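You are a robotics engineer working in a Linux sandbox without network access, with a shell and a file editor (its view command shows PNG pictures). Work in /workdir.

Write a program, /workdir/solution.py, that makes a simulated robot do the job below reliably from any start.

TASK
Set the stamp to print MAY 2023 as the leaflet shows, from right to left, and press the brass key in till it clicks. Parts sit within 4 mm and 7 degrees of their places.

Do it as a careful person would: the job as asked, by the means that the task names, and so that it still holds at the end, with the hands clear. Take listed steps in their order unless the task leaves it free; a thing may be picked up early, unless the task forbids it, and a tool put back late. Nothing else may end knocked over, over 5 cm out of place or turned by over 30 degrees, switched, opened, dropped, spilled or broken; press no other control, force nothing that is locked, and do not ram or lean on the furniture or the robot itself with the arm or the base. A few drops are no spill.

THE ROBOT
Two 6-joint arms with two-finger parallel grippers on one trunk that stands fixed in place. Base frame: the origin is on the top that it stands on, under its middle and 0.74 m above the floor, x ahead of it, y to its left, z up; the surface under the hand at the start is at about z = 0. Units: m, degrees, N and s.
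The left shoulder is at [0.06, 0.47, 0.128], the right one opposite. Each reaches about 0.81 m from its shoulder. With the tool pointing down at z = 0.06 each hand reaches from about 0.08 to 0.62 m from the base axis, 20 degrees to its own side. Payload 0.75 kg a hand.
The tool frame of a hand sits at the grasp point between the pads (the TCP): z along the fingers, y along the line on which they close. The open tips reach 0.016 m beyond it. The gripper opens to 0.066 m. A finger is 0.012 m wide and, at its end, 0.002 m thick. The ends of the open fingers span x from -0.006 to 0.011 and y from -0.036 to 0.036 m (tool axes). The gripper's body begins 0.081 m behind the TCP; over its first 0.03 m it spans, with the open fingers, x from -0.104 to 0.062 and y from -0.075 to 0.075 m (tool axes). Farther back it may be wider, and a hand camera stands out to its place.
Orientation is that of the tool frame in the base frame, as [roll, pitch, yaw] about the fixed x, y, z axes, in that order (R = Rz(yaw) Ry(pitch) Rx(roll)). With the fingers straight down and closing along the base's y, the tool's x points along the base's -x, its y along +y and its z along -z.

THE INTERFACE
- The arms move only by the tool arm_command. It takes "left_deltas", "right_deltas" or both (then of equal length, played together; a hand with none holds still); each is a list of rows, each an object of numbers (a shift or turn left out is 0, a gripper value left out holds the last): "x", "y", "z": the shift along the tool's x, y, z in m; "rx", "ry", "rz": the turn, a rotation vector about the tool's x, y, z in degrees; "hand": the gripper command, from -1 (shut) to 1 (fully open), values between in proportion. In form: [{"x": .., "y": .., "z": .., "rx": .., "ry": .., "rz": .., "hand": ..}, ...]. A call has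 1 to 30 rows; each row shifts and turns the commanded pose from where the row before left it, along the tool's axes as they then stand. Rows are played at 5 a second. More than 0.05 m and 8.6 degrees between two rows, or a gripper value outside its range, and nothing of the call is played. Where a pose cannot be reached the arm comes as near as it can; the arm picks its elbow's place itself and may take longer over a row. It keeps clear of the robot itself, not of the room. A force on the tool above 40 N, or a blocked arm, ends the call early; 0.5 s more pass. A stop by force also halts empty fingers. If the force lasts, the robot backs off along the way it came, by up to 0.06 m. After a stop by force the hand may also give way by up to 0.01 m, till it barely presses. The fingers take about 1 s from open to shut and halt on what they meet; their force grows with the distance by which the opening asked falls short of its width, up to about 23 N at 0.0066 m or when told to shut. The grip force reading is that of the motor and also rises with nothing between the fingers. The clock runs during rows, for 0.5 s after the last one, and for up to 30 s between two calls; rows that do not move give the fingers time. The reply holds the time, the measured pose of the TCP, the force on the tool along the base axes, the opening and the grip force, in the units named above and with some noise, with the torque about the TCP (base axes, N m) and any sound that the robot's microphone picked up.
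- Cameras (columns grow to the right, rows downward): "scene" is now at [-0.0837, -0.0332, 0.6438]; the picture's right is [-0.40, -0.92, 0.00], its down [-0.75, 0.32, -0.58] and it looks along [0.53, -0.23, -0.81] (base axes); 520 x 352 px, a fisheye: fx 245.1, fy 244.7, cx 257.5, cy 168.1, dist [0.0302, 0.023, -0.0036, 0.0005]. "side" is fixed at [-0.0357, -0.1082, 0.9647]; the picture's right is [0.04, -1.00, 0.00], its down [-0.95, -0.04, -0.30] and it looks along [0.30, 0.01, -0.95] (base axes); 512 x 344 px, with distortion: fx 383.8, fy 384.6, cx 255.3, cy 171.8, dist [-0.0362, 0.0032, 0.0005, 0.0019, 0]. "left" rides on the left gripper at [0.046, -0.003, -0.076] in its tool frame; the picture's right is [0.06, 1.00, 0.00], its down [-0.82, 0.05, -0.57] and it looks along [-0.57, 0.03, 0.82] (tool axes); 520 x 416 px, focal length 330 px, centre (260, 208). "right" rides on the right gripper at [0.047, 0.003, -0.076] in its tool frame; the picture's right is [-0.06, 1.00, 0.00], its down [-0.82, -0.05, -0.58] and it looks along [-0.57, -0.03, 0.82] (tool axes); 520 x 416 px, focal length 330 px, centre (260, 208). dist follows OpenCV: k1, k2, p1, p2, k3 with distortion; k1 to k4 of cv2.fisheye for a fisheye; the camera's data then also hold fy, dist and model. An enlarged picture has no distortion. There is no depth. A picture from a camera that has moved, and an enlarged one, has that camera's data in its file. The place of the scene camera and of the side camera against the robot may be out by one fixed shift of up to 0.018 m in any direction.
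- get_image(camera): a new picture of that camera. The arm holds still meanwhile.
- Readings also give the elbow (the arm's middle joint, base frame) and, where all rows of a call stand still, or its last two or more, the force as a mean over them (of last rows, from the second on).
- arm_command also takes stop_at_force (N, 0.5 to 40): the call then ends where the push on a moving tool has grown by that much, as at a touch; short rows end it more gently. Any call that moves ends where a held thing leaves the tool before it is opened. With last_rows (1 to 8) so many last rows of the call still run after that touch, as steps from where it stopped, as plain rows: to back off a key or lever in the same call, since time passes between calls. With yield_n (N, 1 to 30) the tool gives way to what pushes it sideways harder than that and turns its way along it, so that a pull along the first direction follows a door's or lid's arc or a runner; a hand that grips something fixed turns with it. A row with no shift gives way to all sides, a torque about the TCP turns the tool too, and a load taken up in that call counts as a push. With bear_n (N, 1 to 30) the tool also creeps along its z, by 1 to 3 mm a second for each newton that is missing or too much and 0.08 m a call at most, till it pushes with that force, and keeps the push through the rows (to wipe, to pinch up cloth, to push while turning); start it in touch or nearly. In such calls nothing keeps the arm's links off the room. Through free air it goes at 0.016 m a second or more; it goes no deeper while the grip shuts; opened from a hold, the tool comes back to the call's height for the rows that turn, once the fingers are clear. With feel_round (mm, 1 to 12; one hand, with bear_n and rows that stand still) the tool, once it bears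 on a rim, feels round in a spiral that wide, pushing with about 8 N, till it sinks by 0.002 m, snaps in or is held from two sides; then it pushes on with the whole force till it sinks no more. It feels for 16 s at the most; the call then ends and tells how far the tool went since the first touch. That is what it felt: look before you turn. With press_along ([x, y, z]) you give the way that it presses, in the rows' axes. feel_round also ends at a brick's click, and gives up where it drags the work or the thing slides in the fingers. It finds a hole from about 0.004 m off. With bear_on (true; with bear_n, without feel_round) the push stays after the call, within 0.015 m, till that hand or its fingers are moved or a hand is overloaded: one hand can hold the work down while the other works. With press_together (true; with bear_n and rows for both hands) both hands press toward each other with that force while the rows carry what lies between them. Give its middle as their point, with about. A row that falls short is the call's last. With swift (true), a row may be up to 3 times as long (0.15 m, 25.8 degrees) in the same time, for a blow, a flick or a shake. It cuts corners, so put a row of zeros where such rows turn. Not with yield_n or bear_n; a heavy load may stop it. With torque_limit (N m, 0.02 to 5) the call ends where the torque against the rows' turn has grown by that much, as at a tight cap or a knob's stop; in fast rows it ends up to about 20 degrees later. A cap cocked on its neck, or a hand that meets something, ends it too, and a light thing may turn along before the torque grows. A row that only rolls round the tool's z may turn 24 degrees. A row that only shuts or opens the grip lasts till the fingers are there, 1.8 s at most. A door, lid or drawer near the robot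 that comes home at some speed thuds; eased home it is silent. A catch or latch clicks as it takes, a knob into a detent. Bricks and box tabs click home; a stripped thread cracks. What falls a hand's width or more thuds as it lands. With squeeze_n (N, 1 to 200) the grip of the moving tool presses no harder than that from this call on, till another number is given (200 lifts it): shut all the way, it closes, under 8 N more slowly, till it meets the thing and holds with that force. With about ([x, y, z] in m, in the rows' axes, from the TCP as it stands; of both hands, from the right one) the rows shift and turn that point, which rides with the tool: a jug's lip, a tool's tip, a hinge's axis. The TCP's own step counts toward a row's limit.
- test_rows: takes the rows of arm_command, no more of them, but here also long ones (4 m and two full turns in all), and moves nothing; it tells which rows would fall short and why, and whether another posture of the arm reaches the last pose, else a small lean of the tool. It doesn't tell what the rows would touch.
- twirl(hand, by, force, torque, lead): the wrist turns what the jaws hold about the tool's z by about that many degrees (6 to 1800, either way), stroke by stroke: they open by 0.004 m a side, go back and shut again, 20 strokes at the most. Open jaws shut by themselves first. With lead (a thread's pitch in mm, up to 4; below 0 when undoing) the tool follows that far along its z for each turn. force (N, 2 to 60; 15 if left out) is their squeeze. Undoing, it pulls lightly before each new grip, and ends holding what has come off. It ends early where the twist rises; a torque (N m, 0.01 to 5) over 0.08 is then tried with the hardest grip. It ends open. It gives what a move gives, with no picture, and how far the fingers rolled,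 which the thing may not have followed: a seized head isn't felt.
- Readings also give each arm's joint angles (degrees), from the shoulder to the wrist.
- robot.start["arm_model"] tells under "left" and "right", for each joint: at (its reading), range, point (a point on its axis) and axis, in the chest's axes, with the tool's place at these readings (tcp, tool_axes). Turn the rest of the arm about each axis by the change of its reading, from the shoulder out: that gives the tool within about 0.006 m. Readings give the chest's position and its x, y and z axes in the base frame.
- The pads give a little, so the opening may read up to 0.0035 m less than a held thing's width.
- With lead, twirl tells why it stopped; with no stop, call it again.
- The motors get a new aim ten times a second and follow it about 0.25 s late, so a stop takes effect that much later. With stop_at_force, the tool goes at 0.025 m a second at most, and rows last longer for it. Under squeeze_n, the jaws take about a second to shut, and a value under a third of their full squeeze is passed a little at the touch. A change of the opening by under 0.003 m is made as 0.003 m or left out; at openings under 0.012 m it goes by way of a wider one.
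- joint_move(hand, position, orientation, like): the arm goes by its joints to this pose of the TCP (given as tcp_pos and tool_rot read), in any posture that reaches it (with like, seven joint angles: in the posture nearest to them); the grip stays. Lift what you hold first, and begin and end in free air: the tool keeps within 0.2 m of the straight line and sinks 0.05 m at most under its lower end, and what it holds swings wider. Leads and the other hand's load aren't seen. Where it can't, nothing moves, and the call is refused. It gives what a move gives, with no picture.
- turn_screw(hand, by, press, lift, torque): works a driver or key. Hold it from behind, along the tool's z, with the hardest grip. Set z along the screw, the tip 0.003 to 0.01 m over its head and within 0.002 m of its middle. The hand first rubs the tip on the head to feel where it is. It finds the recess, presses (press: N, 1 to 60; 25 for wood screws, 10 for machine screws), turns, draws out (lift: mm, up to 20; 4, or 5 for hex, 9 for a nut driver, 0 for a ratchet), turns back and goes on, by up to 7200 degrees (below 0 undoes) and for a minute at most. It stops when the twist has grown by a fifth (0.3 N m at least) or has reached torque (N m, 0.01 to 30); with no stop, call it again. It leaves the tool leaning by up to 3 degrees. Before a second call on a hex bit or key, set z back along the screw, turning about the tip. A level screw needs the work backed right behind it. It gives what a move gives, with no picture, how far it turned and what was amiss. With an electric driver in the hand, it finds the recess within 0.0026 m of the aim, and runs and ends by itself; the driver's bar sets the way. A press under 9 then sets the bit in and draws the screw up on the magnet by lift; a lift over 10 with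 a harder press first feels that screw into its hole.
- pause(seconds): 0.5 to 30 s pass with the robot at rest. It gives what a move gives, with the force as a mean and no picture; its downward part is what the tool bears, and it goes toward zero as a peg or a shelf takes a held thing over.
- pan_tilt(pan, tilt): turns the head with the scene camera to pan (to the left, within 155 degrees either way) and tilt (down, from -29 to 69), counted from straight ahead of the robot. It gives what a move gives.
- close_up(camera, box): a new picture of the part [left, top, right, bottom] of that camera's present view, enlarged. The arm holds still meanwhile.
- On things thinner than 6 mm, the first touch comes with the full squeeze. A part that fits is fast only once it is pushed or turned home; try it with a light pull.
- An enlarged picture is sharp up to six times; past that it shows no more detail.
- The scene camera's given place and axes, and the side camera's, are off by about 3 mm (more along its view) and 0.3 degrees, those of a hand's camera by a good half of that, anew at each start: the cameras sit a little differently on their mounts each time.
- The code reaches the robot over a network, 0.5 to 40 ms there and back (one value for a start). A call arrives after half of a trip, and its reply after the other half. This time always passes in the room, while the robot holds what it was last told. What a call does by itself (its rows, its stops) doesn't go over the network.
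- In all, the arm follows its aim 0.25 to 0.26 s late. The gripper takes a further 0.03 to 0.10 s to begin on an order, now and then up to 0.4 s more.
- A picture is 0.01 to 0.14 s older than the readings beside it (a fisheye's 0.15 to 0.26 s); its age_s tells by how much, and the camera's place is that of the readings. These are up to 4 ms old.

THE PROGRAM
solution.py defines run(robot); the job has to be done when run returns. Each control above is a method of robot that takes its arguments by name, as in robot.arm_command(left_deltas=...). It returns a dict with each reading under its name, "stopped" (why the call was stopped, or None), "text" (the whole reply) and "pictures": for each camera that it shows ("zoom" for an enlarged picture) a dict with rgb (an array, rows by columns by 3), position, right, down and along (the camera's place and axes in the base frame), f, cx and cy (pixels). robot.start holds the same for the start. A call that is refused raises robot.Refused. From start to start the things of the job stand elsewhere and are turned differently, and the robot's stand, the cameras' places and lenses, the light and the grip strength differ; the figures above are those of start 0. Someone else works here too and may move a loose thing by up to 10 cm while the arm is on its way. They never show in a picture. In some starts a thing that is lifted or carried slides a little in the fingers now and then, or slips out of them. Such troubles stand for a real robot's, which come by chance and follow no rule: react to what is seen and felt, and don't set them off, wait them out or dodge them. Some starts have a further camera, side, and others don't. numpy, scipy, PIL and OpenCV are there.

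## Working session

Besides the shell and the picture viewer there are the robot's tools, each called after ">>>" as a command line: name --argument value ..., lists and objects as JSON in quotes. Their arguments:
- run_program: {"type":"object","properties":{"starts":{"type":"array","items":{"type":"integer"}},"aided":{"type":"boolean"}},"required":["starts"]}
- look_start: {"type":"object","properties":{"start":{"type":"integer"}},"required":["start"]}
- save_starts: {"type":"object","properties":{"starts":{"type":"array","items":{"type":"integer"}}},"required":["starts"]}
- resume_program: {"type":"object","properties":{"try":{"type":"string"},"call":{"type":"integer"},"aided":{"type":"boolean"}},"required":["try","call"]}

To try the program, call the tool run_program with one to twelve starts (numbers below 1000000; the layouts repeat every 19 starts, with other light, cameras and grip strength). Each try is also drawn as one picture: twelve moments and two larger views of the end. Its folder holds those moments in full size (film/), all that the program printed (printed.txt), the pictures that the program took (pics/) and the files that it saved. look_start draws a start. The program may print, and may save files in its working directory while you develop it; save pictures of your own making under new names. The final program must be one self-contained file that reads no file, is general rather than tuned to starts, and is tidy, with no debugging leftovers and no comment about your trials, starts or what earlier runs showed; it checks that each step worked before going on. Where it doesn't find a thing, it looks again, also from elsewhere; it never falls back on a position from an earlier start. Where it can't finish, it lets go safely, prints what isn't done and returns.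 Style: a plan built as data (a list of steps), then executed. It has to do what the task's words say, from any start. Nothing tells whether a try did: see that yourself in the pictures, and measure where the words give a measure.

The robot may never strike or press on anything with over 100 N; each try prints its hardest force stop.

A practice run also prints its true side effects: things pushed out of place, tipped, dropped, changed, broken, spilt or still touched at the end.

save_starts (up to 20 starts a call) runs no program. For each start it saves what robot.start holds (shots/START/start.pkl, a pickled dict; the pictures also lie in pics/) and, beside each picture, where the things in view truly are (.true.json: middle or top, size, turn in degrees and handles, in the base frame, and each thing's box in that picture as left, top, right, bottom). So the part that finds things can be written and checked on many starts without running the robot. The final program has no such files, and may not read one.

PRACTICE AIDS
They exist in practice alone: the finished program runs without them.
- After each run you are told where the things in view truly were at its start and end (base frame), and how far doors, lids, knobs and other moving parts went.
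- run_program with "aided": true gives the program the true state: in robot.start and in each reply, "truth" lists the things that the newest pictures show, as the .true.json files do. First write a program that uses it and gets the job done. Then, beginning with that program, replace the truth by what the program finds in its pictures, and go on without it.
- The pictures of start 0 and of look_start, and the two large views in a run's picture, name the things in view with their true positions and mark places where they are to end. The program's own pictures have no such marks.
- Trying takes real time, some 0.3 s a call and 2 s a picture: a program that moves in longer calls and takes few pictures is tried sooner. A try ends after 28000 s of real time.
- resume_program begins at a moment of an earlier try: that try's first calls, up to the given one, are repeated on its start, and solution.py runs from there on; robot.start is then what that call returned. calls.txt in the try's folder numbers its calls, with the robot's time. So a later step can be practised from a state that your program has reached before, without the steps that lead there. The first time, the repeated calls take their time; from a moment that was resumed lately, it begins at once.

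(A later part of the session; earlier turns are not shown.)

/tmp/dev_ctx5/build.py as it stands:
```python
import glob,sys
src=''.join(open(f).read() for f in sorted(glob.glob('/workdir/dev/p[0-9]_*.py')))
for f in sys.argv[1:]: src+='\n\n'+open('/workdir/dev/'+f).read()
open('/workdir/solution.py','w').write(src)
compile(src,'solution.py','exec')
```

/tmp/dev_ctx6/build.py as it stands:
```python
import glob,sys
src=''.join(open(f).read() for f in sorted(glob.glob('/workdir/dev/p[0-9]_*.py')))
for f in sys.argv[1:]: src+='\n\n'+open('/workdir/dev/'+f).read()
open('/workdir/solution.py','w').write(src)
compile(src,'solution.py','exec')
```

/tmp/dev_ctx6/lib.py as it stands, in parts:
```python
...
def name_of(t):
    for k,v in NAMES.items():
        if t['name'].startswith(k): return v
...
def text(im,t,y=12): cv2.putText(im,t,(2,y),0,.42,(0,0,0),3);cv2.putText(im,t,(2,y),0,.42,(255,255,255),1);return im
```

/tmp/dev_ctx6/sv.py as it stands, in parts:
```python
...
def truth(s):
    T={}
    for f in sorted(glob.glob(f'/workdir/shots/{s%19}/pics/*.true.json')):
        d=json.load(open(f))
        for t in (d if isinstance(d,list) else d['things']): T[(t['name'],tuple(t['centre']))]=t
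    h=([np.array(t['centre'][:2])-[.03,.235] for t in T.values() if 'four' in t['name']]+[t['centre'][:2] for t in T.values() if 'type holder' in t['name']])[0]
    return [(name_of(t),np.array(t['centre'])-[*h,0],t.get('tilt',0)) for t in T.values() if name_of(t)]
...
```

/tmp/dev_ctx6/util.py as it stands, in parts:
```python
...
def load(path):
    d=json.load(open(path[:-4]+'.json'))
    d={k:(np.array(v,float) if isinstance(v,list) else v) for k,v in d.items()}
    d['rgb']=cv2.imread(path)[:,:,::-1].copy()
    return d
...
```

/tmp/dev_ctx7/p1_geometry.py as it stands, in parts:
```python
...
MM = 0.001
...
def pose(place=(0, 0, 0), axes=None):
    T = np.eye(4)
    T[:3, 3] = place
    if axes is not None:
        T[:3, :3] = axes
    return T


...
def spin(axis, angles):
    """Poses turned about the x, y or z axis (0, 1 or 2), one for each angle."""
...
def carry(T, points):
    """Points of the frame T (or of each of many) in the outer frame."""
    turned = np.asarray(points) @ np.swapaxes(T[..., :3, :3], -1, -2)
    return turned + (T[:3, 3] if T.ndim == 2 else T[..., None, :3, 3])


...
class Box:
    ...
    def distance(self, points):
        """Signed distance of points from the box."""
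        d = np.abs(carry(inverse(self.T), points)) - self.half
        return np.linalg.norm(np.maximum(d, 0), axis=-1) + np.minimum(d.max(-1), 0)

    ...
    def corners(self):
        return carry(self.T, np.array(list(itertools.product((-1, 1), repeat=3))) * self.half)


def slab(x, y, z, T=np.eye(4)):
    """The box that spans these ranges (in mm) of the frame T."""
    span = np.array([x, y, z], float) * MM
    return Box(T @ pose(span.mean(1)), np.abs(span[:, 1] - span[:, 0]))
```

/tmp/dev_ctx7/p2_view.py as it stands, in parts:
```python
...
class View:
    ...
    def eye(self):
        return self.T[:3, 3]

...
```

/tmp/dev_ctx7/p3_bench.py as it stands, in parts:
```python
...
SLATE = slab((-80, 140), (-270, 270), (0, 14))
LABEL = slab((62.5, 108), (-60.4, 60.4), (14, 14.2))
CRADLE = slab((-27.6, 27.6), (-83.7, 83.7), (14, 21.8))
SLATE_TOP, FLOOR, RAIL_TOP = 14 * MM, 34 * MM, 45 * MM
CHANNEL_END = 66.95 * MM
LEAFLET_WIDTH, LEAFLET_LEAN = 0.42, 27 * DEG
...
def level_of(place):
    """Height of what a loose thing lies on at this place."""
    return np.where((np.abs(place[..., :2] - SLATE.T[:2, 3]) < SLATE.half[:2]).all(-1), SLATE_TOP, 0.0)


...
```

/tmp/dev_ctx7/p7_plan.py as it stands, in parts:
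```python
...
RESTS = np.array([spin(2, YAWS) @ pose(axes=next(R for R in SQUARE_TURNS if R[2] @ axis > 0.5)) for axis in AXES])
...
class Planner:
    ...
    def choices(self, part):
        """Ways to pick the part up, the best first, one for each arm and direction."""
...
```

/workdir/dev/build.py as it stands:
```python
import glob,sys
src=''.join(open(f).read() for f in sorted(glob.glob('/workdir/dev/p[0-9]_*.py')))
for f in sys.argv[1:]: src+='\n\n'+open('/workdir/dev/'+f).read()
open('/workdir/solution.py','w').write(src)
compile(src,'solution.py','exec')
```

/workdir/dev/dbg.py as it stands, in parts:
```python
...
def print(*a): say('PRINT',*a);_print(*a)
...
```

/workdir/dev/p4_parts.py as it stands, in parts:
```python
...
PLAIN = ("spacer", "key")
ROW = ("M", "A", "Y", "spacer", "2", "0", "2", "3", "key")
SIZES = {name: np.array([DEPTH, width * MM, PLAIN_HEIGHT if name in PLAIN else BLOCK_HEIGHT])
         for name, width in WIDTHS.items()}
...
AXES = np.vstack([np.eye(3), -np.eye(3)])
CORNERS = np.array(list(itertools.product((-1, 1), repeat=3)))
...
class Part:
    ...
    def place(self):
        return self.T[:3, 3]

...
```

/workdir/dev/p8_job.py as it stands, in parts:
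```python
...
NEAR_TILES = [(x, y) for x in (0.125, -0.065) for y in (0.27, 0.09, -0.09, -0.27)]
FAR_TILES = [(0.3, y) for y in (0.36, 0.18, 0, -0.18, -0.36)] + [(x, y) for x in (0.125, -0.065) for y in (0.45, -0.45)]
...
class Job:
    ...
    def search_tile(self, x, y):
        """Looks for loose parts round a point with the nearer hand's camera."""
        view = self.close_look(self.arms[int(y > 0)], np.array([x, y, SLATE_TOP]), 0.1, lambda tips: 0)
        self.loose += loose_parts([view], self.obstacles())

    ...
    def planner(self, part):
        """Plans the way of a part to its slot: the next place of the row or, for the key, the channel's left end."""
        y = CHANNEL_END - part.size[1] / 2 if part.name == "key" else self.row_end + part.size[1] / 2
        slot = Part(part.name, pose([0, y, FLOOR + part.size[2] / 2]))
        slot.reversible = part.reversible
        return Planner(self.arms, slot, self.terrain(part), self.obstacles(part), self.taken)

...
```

View /tmp/m.png

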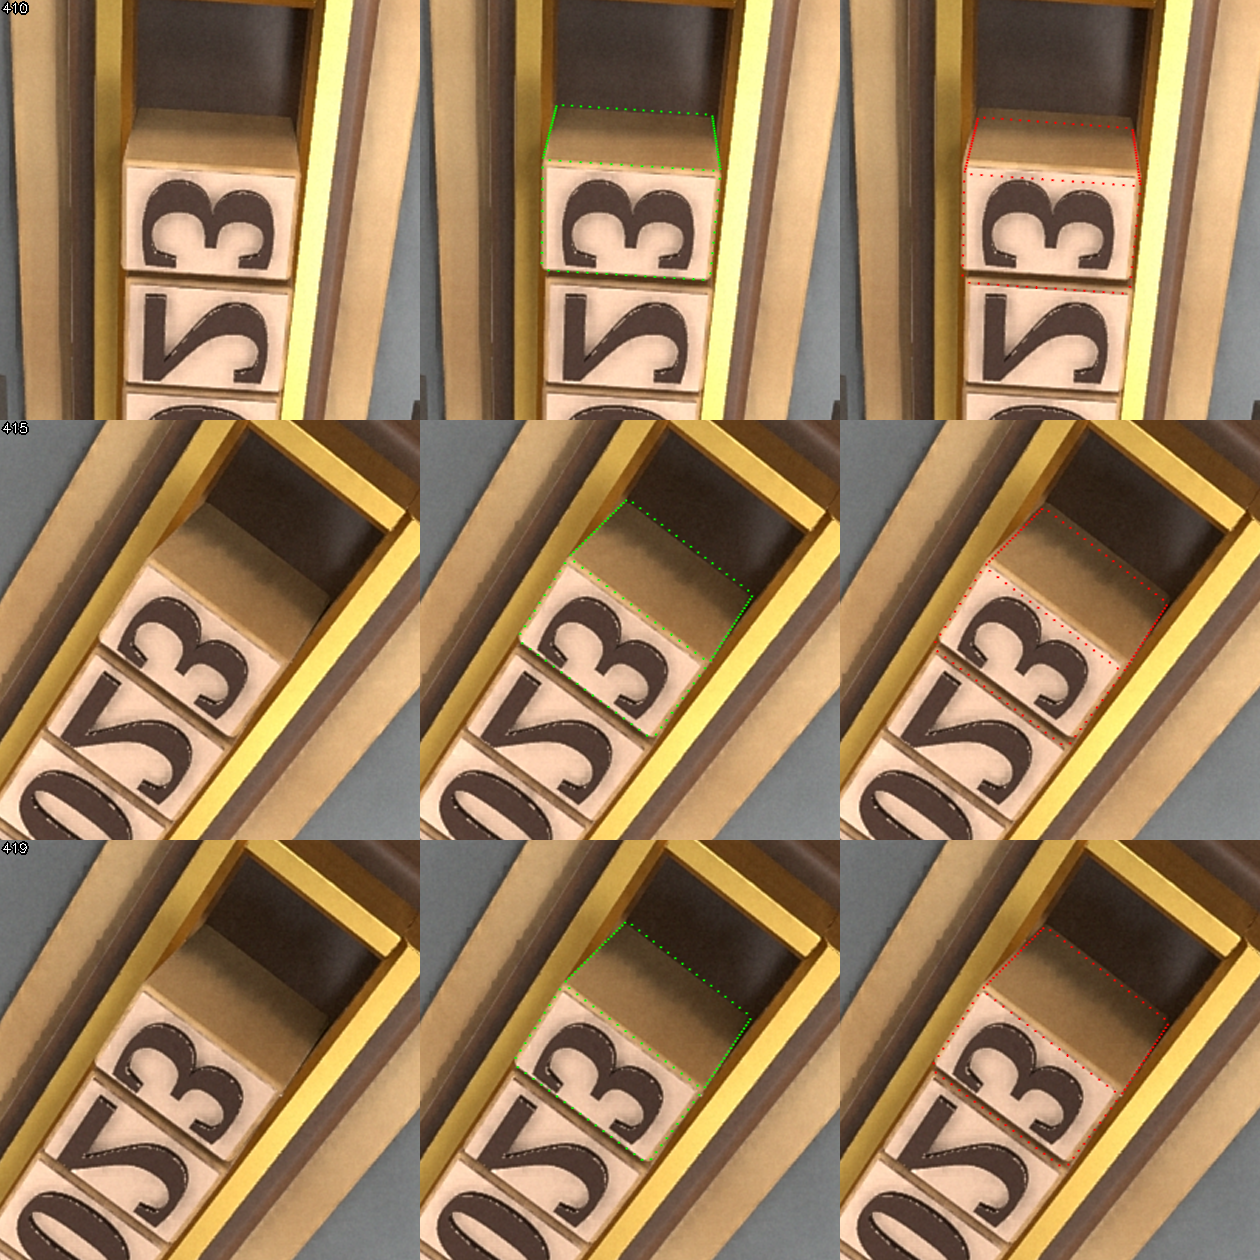

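```bash
cd /workdir/dev; cat > x3.py <<'EOF'
def tiles_test(job):
    for tile in NEAR_TILES + FAR_TILES:
        try: job.search_tile(*tile)
        except Setback as s: print(tile,s)
    print(' '.join(f'{p.name}{"" if p.upright else "~"}({p.place[0]*1e3:.0f},{p.place[1]*1e3:.0f}|{p.score:.2f})' for p in job.loose))
Job.tiles_test=tiles_test
PLAN=PLAN[:3]+[("tiles",Job.tiles_test),PLAN[-1]]
EOF
python3 build.py x3.py dbg.py
```

```text
(no output)
```

>>> run_program --starts '[52,23,57]' --aided true

```text
start 52: the program ran to its end; ended at 185 s after 135 calls; force stops 0; side effects: none; picture: runs/032_start52/film.png
truly, at the start (base frame, m): letter m block middle [0.301, -0.086, 0.027], turned 62.0 degrees; letter a block middle [0.375, -0.2, 0.01], turned 113.0 degrees; letter y block middle [0.088, -0.039, 0.008], turned 119.0 degrees; blank spacer middle [0.272, 0.027, 0.025], turned 97.0 degrees; figure two block middle [0.278, -0.362, 0.007], turned 110.0 degrees; figure zero block middle [0.361, -0.153, 0.007], turned 146.0 degrees; figure two block middle [0.104, 0.107, 0.007], turned -84.0 degrees; figure three block middle [0.378, 0.081, 0.01], turned 96.0 degrees; locking key middle [0.193, -0.387, 0.007], turned -17.0 degrees; cloth middle [0.336, 0.675, 0.019], its own corners [[0.416, 0.665, 0.001], [0.372, 0.584, 0.003], [0.228, 0.609, 0.022], [0.361, 0.732, 0.003]], 23% lying open; letter j block middle [0.29, -0.255, 0.027], turned -89.0 degrees; letter n block middle [0.23, -0.255, 0.027], turned -91.0 degrees; ink pad block middle [0.16, 0.672, 0.013], turned -90.0 degrees; figure four block middle [0.23, 0.16, 0.027], turned -92.0 degrees; red ink pad lid middle [0.075, 0.597, 0.008], turned -73.0 degrees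; type holder middle [0.2, -0.075, 0.03], turned -90.0 degrees
truly, at the end (base frame, m): letter m block middle [0.301, -0.086, 0.027], turned 62.0 degrees; letter a block middle [0.375, -0.2, 0.01], turned 113.0 degrees; letter y block middle [0.088, -0.039, 0.008], turned 119.0 degrees; blank spacer middle [0.272, 0.027, 0.025], turned 97.0 degrees; figure two block middle [0.278, -0.362, 0.007], turned 110.0 degrees; figure zero block middle [0.361, -0.153, 0.007], turned 146.0 degrees; figure two block middle [0.104, 0.107, 0.007], turned -84.0 degrees; figure three block middle [0.378, 0.081, 0.01], turned 96.0 degrees; locking key middle [0.193, -0.387, 0.007], turned -17.0 degrees; letter j block middle [0.29, -0.255, 0.027], turned -89.0 degrees; letter n block middle [0.23, -0.255, 0.027], turned -91.0 degrees; cloth middle [0.336, 0.675, 0.019], its own corners [[0.416, 0.665, 0.001], [0.372, 0.584, 0.003], [0.228, 0.609, 0.022], [0.361, 0.732, 0.003]], 23% lying open; red ink pad lid middle [0.075, 0.597, 0.008], turned -73.0 degrees; ink pad block middle [0.16, 0.672, 0.013], turned -90.0 degrees; figure four block middle [0.23, 0.16, 0.027], turned -92.0 degrees; letter u block middle [0.17, 0.16, 0.027], turned -88.0 degrees
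3~(178,157|0.33) M(101,-11|0.27) spacer(72,103|0.51) J(90,-180|1.01) A~(175,-126|0.76) 0~(161,-78|0.79) 0~(78,-286|0.56) 4(31,236|0.88) U(-29,236|1.17) 0~(-95,183|0.69) Y~(-112,38|0.83) key~(-7,-312|0.47)
The stamp is set to MAY 2023 and locked.
sim 185 calls 135 real 264 cpu 29 MB 141

start 23: the program ran to its end; ended at 156 s after 131 calls; force stops 0; side effects: none; picture: runs/032_start23/film.png
truly, at the start (base frame, m): letter m block middle [0.096, -0.048, 0.027], turned 137.0 degrees; letter a block middle [0.282, -0.141, 0.027], turned 53.0 degrees; letter y block middle [0.225, -0.264, 0.027], turned -57.0 degrees; blank spacer middle [0.083, -0.095, 0.025], turned -136.0 degrees; figure two block middle [0.254, -0.09, 0.027], turned -176.0 degrees; figure zero block middle [0.251, -0.016, 0.027], turned 25.0 degrees; figure two block middle [0.274, 0.029, 0.027], turned 9.0 degrees; figure three block middle [0.215, 0.016, 0.027], turned -46.0 degrees; locking key middle [0.308, -0.19, 0.011], turned -10.0 degrees; letter j block middle [0.24, -0.205, 0.027], turned -89.0 degrees; cloth middle [0.286, 0.725, 0.019], its own corners [[0.365, 0.715, 0.001], [0.321, 0.634, 0.003], [0.178, 0.659, 0.022], [0.31, 0.782, 0.003]], 23% lying open; letter n block middle [0.18, -0.205, 0.027], turned -91.0 degrees; stamp leaflet middle [0.452, -0.059, 0.133], turned -93.0 degrees; figure four block middle [0.18, 0.21, 0.027], turned -92.0 degrees; letter u block middle [0.12, 0.21, 0.027], turned -87.0 degrees; ink pad block middle [0.11, 0.722, 0.013], turned -90.0 degrees
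truly, at the end (base frame, m): letter m block middle [0.096, -0.048, 0.027], turned 137.0 degrees; letter a block middle [0.282, -0.141, 0.027], turned 53.0 degrees; letter y block middle [0.225, -0.264, 0.027], turned -57.0 degrees; blank spacer middle [0.083, -0.095, 0.025], turned -136.0 degrees; figure two block middle [0.254, -0.09, 0.027], turned -176.0 degrees; figure zero block middle [0.251, -0.016, 0.027], turned 25.0 degrees; figure two block middle [0.274, 0.029, 0.027], turned 9.0 degrees; figure three block middle [0.215, 0.016, 0.027], turned -46.0 degrees; locking key middle [0.308, -0.19, 0.011], turned -10.0 degrees; letter j block middle [0.24, -0.205, 0.027], turned -89.0 degrees; figure four block middle [0.18, 0.21, 0.027], turned -92.0 degrees; letter n block middle [0.18, -0.205, 0.027], turned -91.0 degrees; letter u block middle [0.12, 0.21, 0.027], turned -87.0 degrees; cloth middle [0.286, 0.725, 0.019], its own corners [[0.365, 0.715, 0.001], [0.321, 0.634, 0.003], [0.178, 0.659, 0.022], [0.31, 0.782, 0.003]], 23% lying open; red ink pad lid middle [0.025, 0.647, 0.008], turned -73.0 degrees; ink pad block middle [0.11, 0.722, 0.013], turned -90.0 degrees
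spacer~(30,233|0.18) 3(65,41|0.88) 0(101,10|0.54) 2(124,55|1.05) 2(104,-65|1.22) A(132,-116|1.25) key(159,-166|0.58) Y(75,-239|1.11) J(90,-179|0.69) U(-30,237|1.15) M(-55,-23|0.72) N(30,-181|1.15) spacer(-67,-71|0.48)
The stamp is set to MAY 2023 and locked.
sim 156 calls 131 real 233 cpu 28 MB 142

start 57: the program ran to its end; ended at 193 s after 138 calls; force stops 0; side effects: none; picture: runs/032_start57/film.png
truly, at the start (base frame, m): letter m block middle [0.233, 0.006, 0.027], turned -62.0 degrees; letter a block middle [0.369, 0.053, 0.027], turned 33.0 degrees; letter y block middle [0.253, -0.071, 0.027], turned 169.0 degrees; blank spacer middle [0.456, -0.034, 0.005], turned -33.0 degrees; figure two block middle [0.428, 0.118, 0.027], turned -134.0 degrees; figure zero block middle [0.279, -0.386, 0.013], turned -94.0 degrees; figure two block middle [0.186, 0.097, 0.013], turned 53.0 degrees; figure three block middle [0.391, -0.068, 0.027], turned 161.0 degrees; locking key middle [0.451, -0.209, 0.007], turned -179.0 degrees; figure four block middle [0.33, 0.16, 0.027], turned -92.0 degrees; letter u block middle [0.27, 0.16, 0.027], turned -87.0 degrees; letter n block middle [0.33, -0.255, 0.027], turned -91.0 degrees; type holder middle [0.3, -0.075, 0.03], turned -90.0 degrees; letter j block middle [0.39, -0.255, 0.027], turned -89.0 degrees; typesetting slate middle [0.33, -0.075, 0.011], turned -90.0 degrees; stamp leaflet middle [0.605, -0.064, 0.133], turned -89.0 degrees
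truly, at the end (base frame, m): letter m block middle [0.233, 0.006, 0.027], turned -62.0 degrees; letter a block middle [0.369, 0.053, 0.027], turned 33.0 degrees; letter y block middle [0.253, -0.071, 0.027], turned 169.0 degrees; blank spacer middle [0.456, -0.034, 0.005], turned -33.0 degrees; figure two block middle [0.428, 0.118, 0.027], turned -134.0 degrees; figure zero block middle [0.279, -0.386, 0.013], turned -94.0 degrees; figure two block middle [0.186, 0.097, 0.013], turned 53.0 degrees; figure three block middle [0.391, -0.068, 0.027], turned 161.0 degrees; locking key middle [0.451, -0.209, 0.007], turned -179.0 degrees; letter n block middle [0.33, -0.255, 0.027], turned -91.0 degrees; red ink pad lid middle [0.175, 0.597, 0.008], turned -73.0 degrees; letter j block middle [0.39, -0.255, 0.027], turned -89.0 degrees; ink pad block middle [0.26, 0.672, 0.013], turned -90.0 degrees; blue ink pad lid middle [0.175, 0.672, 0.008], turned -88.0 degrees; letter u block middle [0.27, 0.16, 0.027], turned -87.0 degrees; figure four block middle [0.33, 0.16, 0.027], turned -92.0 degrees
2(128,193|0.23) 3(91,8|0.69) A(69,129|1.33) spacer~(156,41|0.51) J(90,-180|0.23) key~(152,-135|0.49) 2(33,-181|0.16) U(-30,236|1.22) 2(-115,173|1.05) 4(30,235|0.93) M(-68,81|1.69) Y(-48,4|0.37) 0(-21,-311|1.08) spacer(-71,268|0.21)
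The stamp is set to MAY 2023 and locked.
sim 193 calls 138 real 273 cpu 38 MB 141
```

```bash
cd /workdir/dev; cat fb.py; cat > mc0.py <<'EOF'
from sv import *
rows=[]
for s in range(19):
    T={}
    for f in sorted(glob.glob(f'/workdir/shots/{s}/pics/*.true.json')):
        d=json.load(open(f))
        for t in (d if isinstance(d,list) else d['things']): T[(t['name'],tuple(t['centre']))]=t
    P=truth(s)
    h=np.array([t['centre'] for t in T.values() if name_of(t)=='M'][0])-[p for n,p,_ in P if n=='M'][0]
    lf=[(t['centre'],t['yaw']) for t in T.values() if 'leaflet' in t['name']]
    Q=np.array([p for n,p,_ in P])
    D=np.linalg.norm(Q[:,None,:2]-Q[None,:,:2],axis=-1)+np.eye(len(Q))
    R=np.array([p for n,p,_ in P if n in ROW])
    print(s,h[:2],'leaf',lf and (np.array(lf[0][0])-h)[:2],lf and lf[0][1],'mindist %.0f'%(D.min()*1e3),'cradle %.0f'%(CRADLE.distance(R*[1,1,0]+[0,0,.018]).min()*1e3),'x',R[:,0].min(),R[:,0].max(),'y',R[:,1].min(),R[:,1].max(),'lying',sum(t>30 for n,p,t in P),'r0 %.0f'%(np.linalg.norm((R+h)[:,:2],axis=1).min()*1e3))
    rows+=[(n,*(p+h)[:2],*p,t) for n,p,t in P if n in ROW]
im=np.full((500,900,3),255,np.uint8)
for n,X_,Y_,x,y,z,t in rows: cv2.circle(im,(int(450-y*1e3),int(250-x*1e3)),5,(0,0,255) if t>30 else (0,0,0),-1)
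for b in (SLATE,CRADLE,LABEL):
    c=b.corners();cv2.rectangle(im,(int(450-c[:,1].max()*1e3),int(250-c[:,0].max()*1e3)),(int(450-c[:,1].min()*1e3),int(250-c[:,0].min()*1e3)),(255,0,0))
cv2.imwrite('/tmp/m.png',im)
EOF
python3 mc0.py
```

```text
# replay find_bench from a run's pictures; draw the leaflet box on the overview
from lib import *
import glob
class Fake:
    def __init__(s,run):
        s.F=sorted(glob.glob(run+'/pics/*.png'));s.F=[f for f in s.F if not os.path.basename(f).startswith('000') and ('zoom' in f or 'scene' in f)];s.i=0
    def nxt(s,k):
        p=load(s.F[s.i]);s.i+=1;return {'pictures':{k:p}}
    def pan_tilt(s,**k): pass
    def get_image(s,**k): return s.nxt('scene')
    def close_up(s,**k): return s.nxt('zoom')
def bench(run):
    run=glob.glob(f'/workdir/runs/{run}*')[0]
    j=Job.__new__(Job);j.robot=Fake(run);j.arms=[]
    keep={}
    import lib
    f=lib.find_leaflet
    def g(v): keep['v']=v;return f(v)
    lib.find_leaflet=g
    try: j.find_bench()
    finally: lib.find_leaflet=f
    return j,keep['v']
if __name__=='__main__':
    ims=[]
    for r in sys.argv[1:]:
        j,v=bench(r);im=pic(v)
        for b in j.leaflet:
            c=b.corners();print(r,'foot',carry(b.T,np.array([[-1,-1,-1],[-1,1,-1]])*b.half)*1e3)
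            for a,e in BOX_EDGES: dots(im,v.project(carry(b.T,np.linspace(a,e,60)*b.half)))
        ims.append(im)
    cv2.imwrite('/tmp/m.png',np.hstack(ims))
0 [ 0.3  -0.07] leaf [0.3  0.01] -89.0 mindist 60 cradle 19 x -0.11400000000000005 0.15599999999999997 y -0.31100000000000005 0.19299999999999998 lying 2 r0 210
1 [ 0.2  -0.02] leaf [ 0.26 -0.01] -89.0 mindist 42 cradle 22 x -0.11800000000000001 0.129 y -0.28700000000000003 0.177 lying 2 r0 102
2 [ 0.3  -0.02] leaf [0.3  0.04] -91.0 mindist 50 cradle 17 x -0.11100000000000004 0.13299999999999995 y -0.163 0.28700000000000003 lying 3 r0 227
3 [ 0.3  -0.02] leaf [] [] mindist 54 cradle 51 x -0.09800000000000003 0.16499999999999998 y -0.29800000000000004 0.193 lying 2 r0 217
4 [ 0.15 -0.02] leaf [ 0.3  -0.03] -93.0 mindist 48 cradle 26 x -0.06699999999999999 0.158 y -0.23900000000000002 0.05399999999999999 lying 1 r0 107
5 [ 0.3  -0.07] leaf [] [] mindist 60 cradle 46 x -0.11099999999999999 0.132 y -0.31 0.20700000000000002 lying 2 r0 191
6 [ 0.2  -0.02] leaf [0.3  0.02] -89.0 mindist 40 cradle 56 x -0.10700000000000001 0.131 y -0.32799999999999996 0.23199999999999998 lying 2 r0 129
7 [ 0.3  -0.02] leaf [0.3  0.04] -93.0 mindist 46 cradle 51 x -0.12000000000000005 0.16599999999999998 y -0.135 0.184 lying 3 r0 193
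8 [ 0.2  -0.02] leaf [ 0.31 -0.01] -88.0 mindist 38 cradle 36 x -0.07500000000000001 0.134 y -0.29700000000000004 0.20299999999999999 lying 1 r0 125
9 [ 0.25 -0.03] leaf [ 0.29 -0.02] -98.0 mindist 41 cradle 18 x -0.10600000000000001 0.133 y -0.22 0.26 lying 2 r0 182
10 [ 0.25 -0.02] leaf [] [] mindist 45 cradle 15 x -0.118 0.11499999999999999 y -0.254 0.065 lying 2 r0 191
11 [ 0.25 -0.07] leaf [ 0.31 -0.03] -91.0 mindist 56 cradle 40 x -0.123 0.15100000000000002 y -0.263 0.205 lying 2 r0 160
12 [ 0.3  -0.02] leaf [ 0.29 -0.02] -97.0 mindist 46 cradle 35 x -0.12000000000000005 0.09599999999999997 y -0.30100000000000005 0.224 lying 1 r0 265
13 [ 0.2  -0.02] leaf [] [] mindist 40 cradle 15 x -0.11100000000000002 0.10699999999999998 y -0.29600000000000004 0.26 lying 3 r0 118
14 [ 0.2  -0.07] leaf [] [] mindist 49 cradle 48 x -0.11200000000000002 0.178 y -0.31200000000000006 0.182 lying 7 r0 96
15 [ 0.3  -0.02] leaf [0.29 0.02] -86.0 mindist 46 cradle 25 x -0.10000000000000003 0.13399999999999995 y -0.24200000000000002 0.29000000000000004 lying 2 r0 235
16 [ 0.2  -0.02] leaf [ 0.28 -0.  ] -90.0 mindist 58 cradle 17 x -0.116 0.17099999999999999 y -0.28300000000000003 0.07899999999999999 lying 4 r0 130
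17 [ 0.2  -0.03] leaf [ 0.3 -0. ] -87.0 mindist 49 cradle 42 x -0.10700000000000001 0.175 y -0.29500000000000004 0.066 lying 5 r0 95
18 [ 0.3  -0.02] leaf [0.3  0.03] -86.0 mindist 49 cradle 21 x -0.11300000000000004 0.11299999999999993 y -0.271 0.154 lying 2 r0 216
```

View /tmp/m.png

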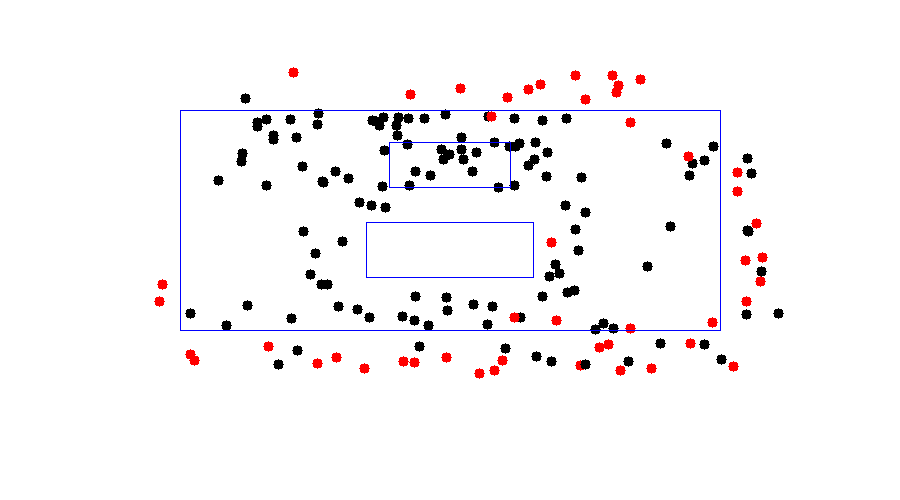

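```bash
cd /workdir/dev; cat > mc1.py <<'EOF'
from lib import *
from multiprocessing import Pool
class R0: start=pickle.load(open('/workdir/shots/0/start.pkl','rb'));Refused=KeyError
def mk(hx,hy):
    j=Job(R0)
    for a in j.arms: a.base=pose([-hx,-hy,0])
    j.leaflet=[slab((1,300),(-222,222),(0,330),pose([LF,0,0])@spin(1,LEAFLET_LEAN))]
    j.loose=[Part(n,pose([x*MM,y*MM,SLATE_TOP+.0124])) for n,x,y in(('N',30,-180),('J',90,-180),('U',-30,235),('4',30,235))]
    return j
LF=.215
def one(a):
    hx,hy,k=a;rng=np.random.default_rng(k+int(hx*1000));j=mk(hx,hy);name=ROW[k];y=-CHANNEL_END
    for n in ROW[:k]:
        j.placed.append(Part(n,pose([0,y+SIZES[n][1]/2,FLOOR+SIZES[n][2]/2])));y+=SIZES[n][1]+.1*MM
    P=j.planner(Part(name,pose([0,0,.5])));out=[]
    while len(out)<N:
        p=np.r_[rng.uniform(-.16,.2),rng.uniform(-.38,.36),0]
        face=2 if rng.random()<.4 else rng.integers(6)
        T=spin(2,rng.uniform(0,6.3))@RESTS[face,0];size=SIZES[name]
        T[:3,3]=p+(level_of(p)+np.abs(AXES[face])@size/2)*Z
        part=Part(name,T);pts=carry(T,np.vstack([CORNERS,AXES])*size/2)
        if min(b.distance(pts).min() for b in P.obstacles)<3*MM or level_of(p)==0 and SLATE.distance(pts).min()<.5*MM or p[0]+hx<.03: continue
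        c=next(P.choices(part),None);out.append((hx,hy,name,p[0],p[1],face,c.cost if c else np.inf))
    return out
N=45
if __name__=='__main__':
    import re
    with Pool(2) as P: out=sum(P.map(one,[(hx,hy,k) for hx in(.15,.2,.25,.3) for hy in(-.025,-.075) for k in (0,3,7,8)]),[])
    pickle.dump(out,open('/tmp/mc1.pkl','wb'))
    ims=[]
    for hx in(.15,.2,.25,.3):
        im=np.full((420,800,3),255,np.uint8)
        for b in (SLATE,CRADLE):
            c=b.corners();cv2.rectangle(im,(int(400-c[:,1].max()*1e3),int(230-c[:,0].max()*1e3)),(int(400-c[:,1].min()*1e3),int(230-c[:,0].min()*1e3)),(255,0,0))
        for h,hy,n,x,y,f,c in out:
            if h==hx: cv2.circle(im,(int(400-y*1e3),int(230-x*1e3)),5 if c==np.inf else 3,(0,0,255) if c==np.inf else (0,160,0),-1)
        ims.append(text(im,str(hx)))
        print(hx,np.mean([c==np.inf for h,*_,c in out if h==hx]))
    cv2.imwrite('/tmp/m.png',np.vstack([np.hstack(ims[:2]),np.hstack(ims[2:])]))
EOF
python3 fb.py 031_start57 031_start65 031_start69 029_start23 027_start20; time python3 mc1.py
```

```text
031_start57 foot [[ 218.77 -213.95   -0.45]
 [ 211.02  229.98   -0.45]]
031_start65 foot [[ 228.57 -243.75   -0.45]
 [ 209.21  199.83   -0.45]]
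031_start69 foot [[ 171.83 -224.45   -0.45]
 [ 225.94  216.24   -0.45]]
029_start23 foot [[ 197.27 -251.74   -0.45]
 [ 220.51  191.65   -0.45]]
027_start20 foot [[ 170.77 -239.95   -0.45]
 [ 163.02  203.98   -0.45]]
0.15 0.027777777777777776
0.2 0.011111111111111112
0.25 0.0
0.3 0.0
real	0m39.161s
user	1m8.228s
sys	0m5.681s
```

View /tmp/m.png

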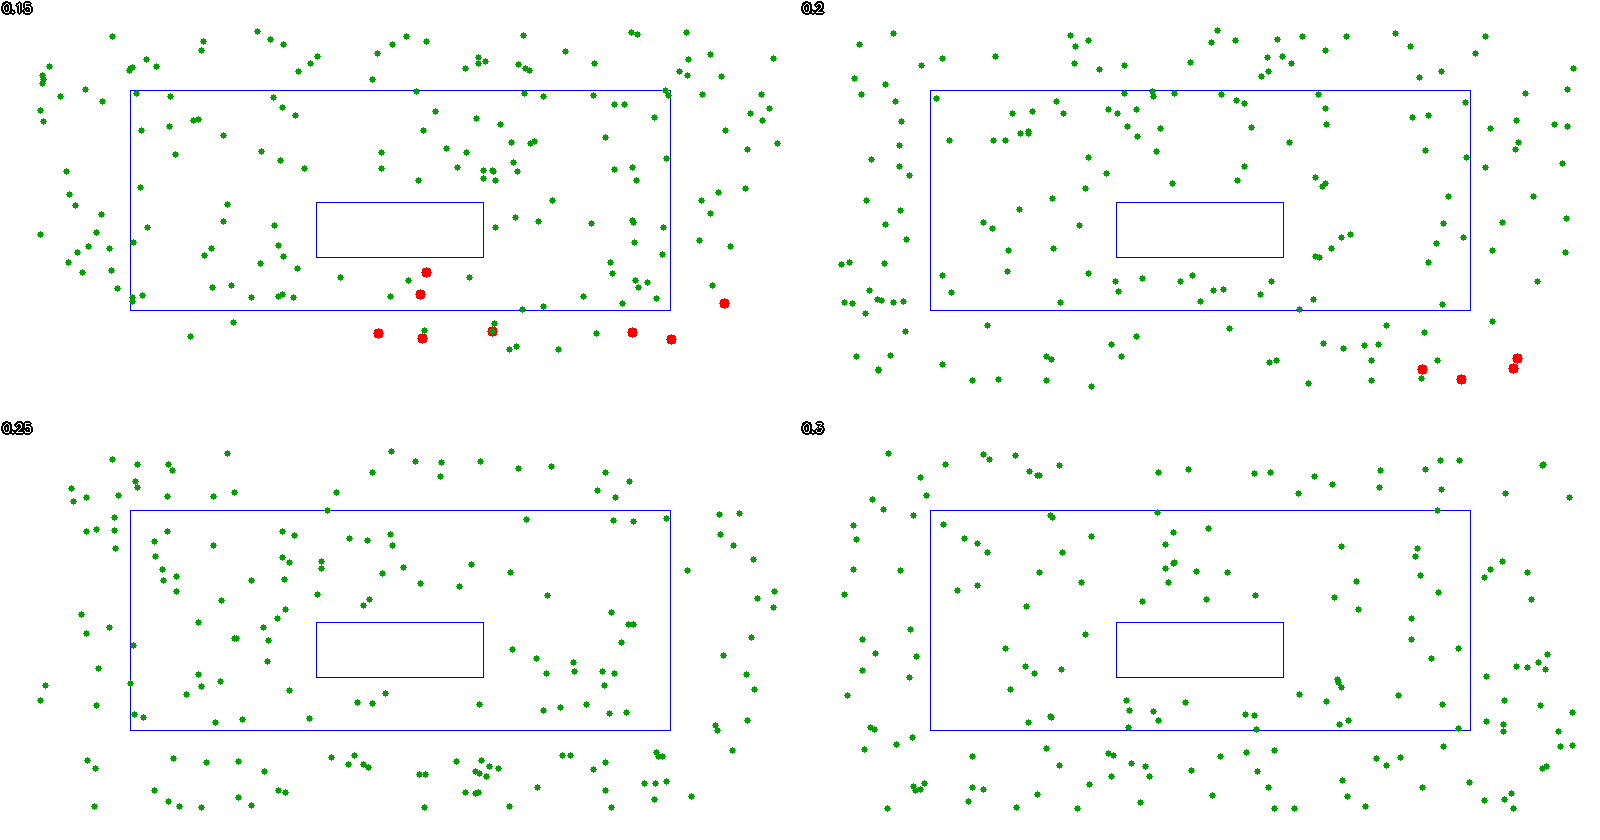

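```bash
cd /workdir/dev; cat > ly.py <<'EOF'
from sv import *
for s in range(19):
    T={}
    for f in sorted(glob.glob(f'/workdir/shots/{s}/pics/*.true.json')):
        d=json.load(open(f))
        for t in (d if isinstance(d,list) else d['things']): T[(t['name'],tuple(t['centre']))]=t
    P=truth(s)
    h=np.array([t['centre'] for t in T.values() if name_of(t)=='M'][0])-[p for n,p,_ in P if n=='M'][0]
    for t in T.values():
        if name_of(t) in PLAIN or name_of(t) and t.get('tilt',0)>30:
            print(s,name_of(t),(np.array(t['centre'])-h)*1e3,{k:v for k,v in t.items() if k not in('name','centre','box','pixel')})
EOF
python3 ly.py | cut -c1-200
```

```text
0 spacer [156.  40.   5.] {'size': [0.009, 0.02, 0.021], 'yaw': -33.0, 'tilt': 90, 'foot_top_z': [0.0, 0.009]}
0 key [ 151. -135.    7.] {'size': [0.014, 0.02, 0.021], 'yaw': -179.0, 'tilt': 90, 'foot_top_z': [0.0, 0.014]}
1 spacer [115. 177.  25.] {'size': [0.009, 0.02, 0.021], 'yaw': -7.0, 'tilt': 0, 'foot_top_z': [0.014, 0.035]}
1 0 [-118.   86.    7.] {'size': [0.014, 0.02, 0.026], 'yaw': 40.0, 'tilt': 90, 'foot_top_z': [0.0, 0.015]}
1 key [  59. -287.   10.] {'size': [0.014, 0.02, 0.021], 'yaw': -87.0, 'tilt': 90, 'foot_top_z': [0.0, 0.02]}
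2 A [-110.  256.    9.] {'size': [0.018, 0.02, 0.026], 'yaw': -80.0, 'tilt': 90, 'foot_top_z': [0.0, 0.018]}
2 spacer [-34. 287.   5.] {'size': [0.009, 0.02, 0.021], 'yaw': 177.0, 'tilt': 90, 'foot_top_z': [0.0, 0.009]}
2 key [   8. -101.   21.] {'size': [0.014, 0.02, 0.021], 'yaw': -61.0, 'tilt': 90, 'foot_top_z': [0.014, 0.028]}
3 spacer [108. -85.  25.] {'size': [0.009, 0.02, 0.021], 'yaw': -17.0, 'tilt': 0, 'foot_top_z': [0.014, 0.035]}
3 3 [ 165. -168.   10.] {'size': [0.012, 0.02, 0.026], 'yaw': -70.0, 'tilt': 90, 'foot_top_z': [0.0, 0.02]}
3 key [ -78. -180.   21.] {'size': [0.014, 0.02, 0.021], 'yaw': 154.0, 'tilt': 90, 'foot_top_z': [0.014, 0.028]}
4 spacer [-67. -70.  25.] {'size': [0.009, 0.02, 0.021], 'yaw': -136.0, 'tilt': 0, 'foot_top_z': [0.014, 0.035]}
4 key [ 158. -166.   11.] {'size': [0.014, 0.02, 0.021], 'yaw': -10.0, 'tilt': 180, 'foot_top_z': [0.0, 0.021]}
5 M [-111.   47.   10.] {'size': [0.021, 0.02, 0.026], 'yaw': 77.0, 'tilt': 90, 'foot_top_z': [0.0, 0.02]}
5 spacer [ 90. -13.  25.] {'size': [0.009, 0.02, 0.021], 'yaw': 174.0, 'tilt': 0, 'foot_top_z': [0.014, 0.035]}
5 key [ -31. -310.    7.] {'size': [0.014, 0.02, 0.021], 'yaw': 5.0, 'tilt': 90, 'foot_top_z': [0.0, 0.014]}
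6 A [-107.  114.    9.] {'size': [0.018, 0.02, 0.026], 'yaw': -4.0, 'tilt': 90, 'foot_top_z': [0.0, 0.018]}
6 spacer [ 68. 127.  25.] {'size': [0.009, 0.02, 0.021], 'yaw': -157.0, 'tilt': 0, 'foot_top_z': [0.014, 0.035]}
6 key [  27. -306.    7.] {'size': [0.014, 0.02, 0.021], 'yaw': 12.0, 'tilt': 90, 'foot_top_z': [0.0, 0.014]}
7 spacer [ -3. 135.  25.] {'size': [0.009, 0.02, 0.021], 'yaw': -134.0, 'tilt': 0, 'foot_top_z': [0.014, 0.035]}
7 2 [-120.  -44.    7.] {'size': [0.014, 0.02, 0.026], 'yaw': -95.0, 'tilt': 90, 'foot_top_z': [0.0, 0.014]}
7 0 [166. -90.  10.] {'size': [0.014, 0.02, 0.026], 'yaw': -61.0, 'tilt': 90, 'foot_top_z': [0.0, 0.02]}
7 key [-115. -130.    7.] {'size': [0.014, 0.02, 0.021], 'yaw': 89.0, 'tilt': 90, 'foot_top_z': [0.0, 0.014]}
8 spacer [126. 133.  25.] {'size': [0.009, 0.02, 0.021], 'yaw': 132.0, 'tilt': 0, 'foot_top_z': [0.014, 0.035]}
8 key [ 128. -180.   21.] {'size': [0.014, 0.02, 0.021], 'yaw': -85.0, 'tilt': 90, 'foot_top_z': [0.014, 0.028]}
9 M [-104.  260.   11.] {'size': [0.021, 0.02, 0.026], 'yaw': -22.0, 'tilt': 90, 'foot_top_z': [0.0, 0.021]}
9 spacer [113. -11.  25.] {'size': [0.009, 0.02, 0.021], 'yaw': 127.0, 'tilt': 0, 'foot_top_z': [0.014, 0.035]}
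9 key [-67. -64.  21.] {'size': [0.014, 0.02, 0.021], 'yaw': 157.0, 'tilt': 90, 'foot_top_z': [0.014, 0.028]}
10 spacer [115.  53.  25.] {'size': [0.009, 0.02, 0.021], 'yaw': 97.0, 'tilt': 0, 'foot_top_z': [0.014, 0.035]}
10 2 [-118. -201.   10.] {'size': [0.014, 0.02, 0.026], 'yaw': -99.0, 'tilt': 90, 'foot_top_z': [0.0, 0.02]}
10 key [ -94. -158.    7.] {'size': [0.014, 0.02, 0.021], 'yaw': -110.0, 'tilt': 90, 'foot_top_z': [0.0, 0.014]}
11 spacer [151. 205.  11.] {'size': [0.009, 0.02, 0.021], 'yaw': 83.0, 'tilt': 0, 'foot_top_z': [0.0, 0.021]}
11 2 [-123.  -29.    7.] {'size': [0.014, 0.02, 0.026], 'yaw': -78.0, 'tilt': 90, 'foot_top_z': [0.0, 0.014]}
11 key [ -93. -240.    7.] {'size': [0.014, 0.02, 0.021], 'yaw': -177.0, 'tilt': 90, 'foot_top_z': [0.0, 0.014]}
12 spacer [  21. -125.   25.] {'size': [0.009, 0.02, 0.021], 'yaw': -25.0, 'tilt': 0, 'foot_top_z': [0.014, 0.035]}
12 key [-120. -170.    7.] {'size': [0.014, 0.02, 0.021], 'yaw': -7.0, 'tilt': 90, 'foot_top_z': [0.0, 0.014]}
13 spacer [-110.  -52.    5.] {'size': [0.009, 0.02, 0.021], 'yaw': -173.0, 'tilt': 90, 'foot_top_z': [0.0, 0.009]}
13 0 [ -51. -296.    7.] {'size': [0.014, 0.02, 0.026], 'yaw': -59.0, 'tilt': 90, 'foot_top_z': [0.0, 0.015]}
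13 key [ -70. -106.   21.] {'size': [0.014, 0.02, 0.021], 'yaw': 76.0, 'tilt': 90, 'foot_top_z': [0.014, 0.028]}
14 A [ 175. -125.   10.] {'size': [0.018, 0.02, 0.026], 'yaw': 113.0, 'tilt': 90, 'foot_top_z': [0.0, 0.02]}
14 Y [-112.   36.    8.] {'size': [0.016, 0.02, 0.026], 'yaw': 119.0, 'tilt': 90, 'foot_top_z': [0.0, 0.017]}
14 spacer [ 72. 102.  25.] {'size': [0.009, 0.02, 0.021], 'yaw': 97.0, 'tilt': 0, 'foot_top_z': [0.014, 0.035]}
14 2 [  78. -287.    7.] {'size': [0.014, 0.02, 0.026], 'yaw': 110.0, 'tilt': 90, 'foot_top_z': [0.0, 0.014]}
14 0 [161. -78.   7.] {'size': [0.014, 0.02, 0.026], 'yaw': 146.0, 'tilt': 90, 'foot_top_z': [0.0, 0.015]}
14 2 [-96. 182.   7.] {'size': [0.014, 0.02, 0.026], 'yaw': -84.0, 'tilt': 90, 'foot_top_z': [0.0, 0.014]}
14 3 [178. 157.  10.] {'size': [0.012, 0.02, 0.026], 'yaw': 96.0, 'tilt': 90, 'foot_top_z': [0.0, 0.02]}
14 key [  -7. -312.    7.] {'size': [0.014, 0.02, 0.021], 'yaw': -17.0, 'tilt': 90, 'foot_top_z': [0.0, 0.014]}
15 A [-51. 290.   9.] {'size': [0.018, 0.02, 0.026], 'yaw': -73.0, 'tilt': 90, 'foot_top_z': [0.0, 0.018]}
15 spacer [ 89. 209.  25.] {'size': [0.009, 0.02, 0.021], 'yaw': -135.0, 'tilt': 0, 'foot_top_z': [0.014, 0.035]}
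15 key [134. -41.  21.] {'size': [0.014, 0.02, 0.021], 'yaw': -4.0, 'tilt': 90, 'foot_top_z': [0.014, 0.028]}
16 spacer [162. -10.   5.] {'size': [0.009, 0.02, 0.021], 'yaw': 143.0, 'tilt': 90, 'foot_top_z': [0.0, 0.009]}
16 2 [-116. -283.    7.] {'size': [0.014, 0.02, 0.026], 'yaw': 97.0, 'tilt': 90, 'foot_top_z': [0.0, 0.014]}
16 3 [ 171. -190.    6.] {'size': [0.012, 0.02, 0.026], 'yaw': 79.0, 'tilt': 90, 'foot_top_z': [0.0, 0.013]}
16 key [  94. -238.   21.] {'size': [0.014, 0.02, 0.021], 'yaw': -20.0, 'tilt': 90, 'foot_top_z': [0.014, 0.028]}
17 A [-107.    4.   10.] {'size': [0.018, 0.02, 0.026], 'yaw': 82.0, 'tilt': 90, 'foot_top_z': [0.0, 0.02]}
17 Y [153. -57.  10.] {'size': [0.016, 0.02, 0.026], 'yaw': -174.0, 'tilt': 90, 'foot_top_z': [0.0, 0.02]}
17 spacer [75. 20. 25.] {'size': [0.009, 0.02, 0.021], 'yaw': 25.0, 'tilt': 0, 'foot_top_z': [0.014, 0.035]}
17 2 [ -10. -295.   10.] {'size': [0.014, 0.02, 0.026], 'yaw': 105.0, 'tilt': 90, 'foot_top_z': [0.0, 0.02]}
17 0 [ 175. -162.   10.] {'size': [0.014, 0.02, 0.026], 'yaw': 82.0, 'tilt': 90, 'foot_top_z': [0.0, 0.02]}
17 key [ -72. -262.   21.] {'size': [0.014, 0.02, 0.021], 'yaw': -102.0, 'tilt': 90, 'foot_top_z': [0.014, 0.028]}
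18 spacer [-74. -37.  25.] {'size': [0.009, 0.02, 0.021], 'yaw': -67.0, 'tilt': 0, 'foot_top_z': [0.014, 0.035]}
18 3 [-113.  133.    6.] {'size': [0.012, 0.02, 0.026], 'yaw': 131.0, 'tilt': 90, 'foot_top_z': [0.0, 0.013]}
18 key [ -97. -149.   10.] {'size': [0.014, 0.02, 0.021], 'yaw': -177.0, 'tilt': 90, 'foot_top_z': [0.0, 0.02]}
```

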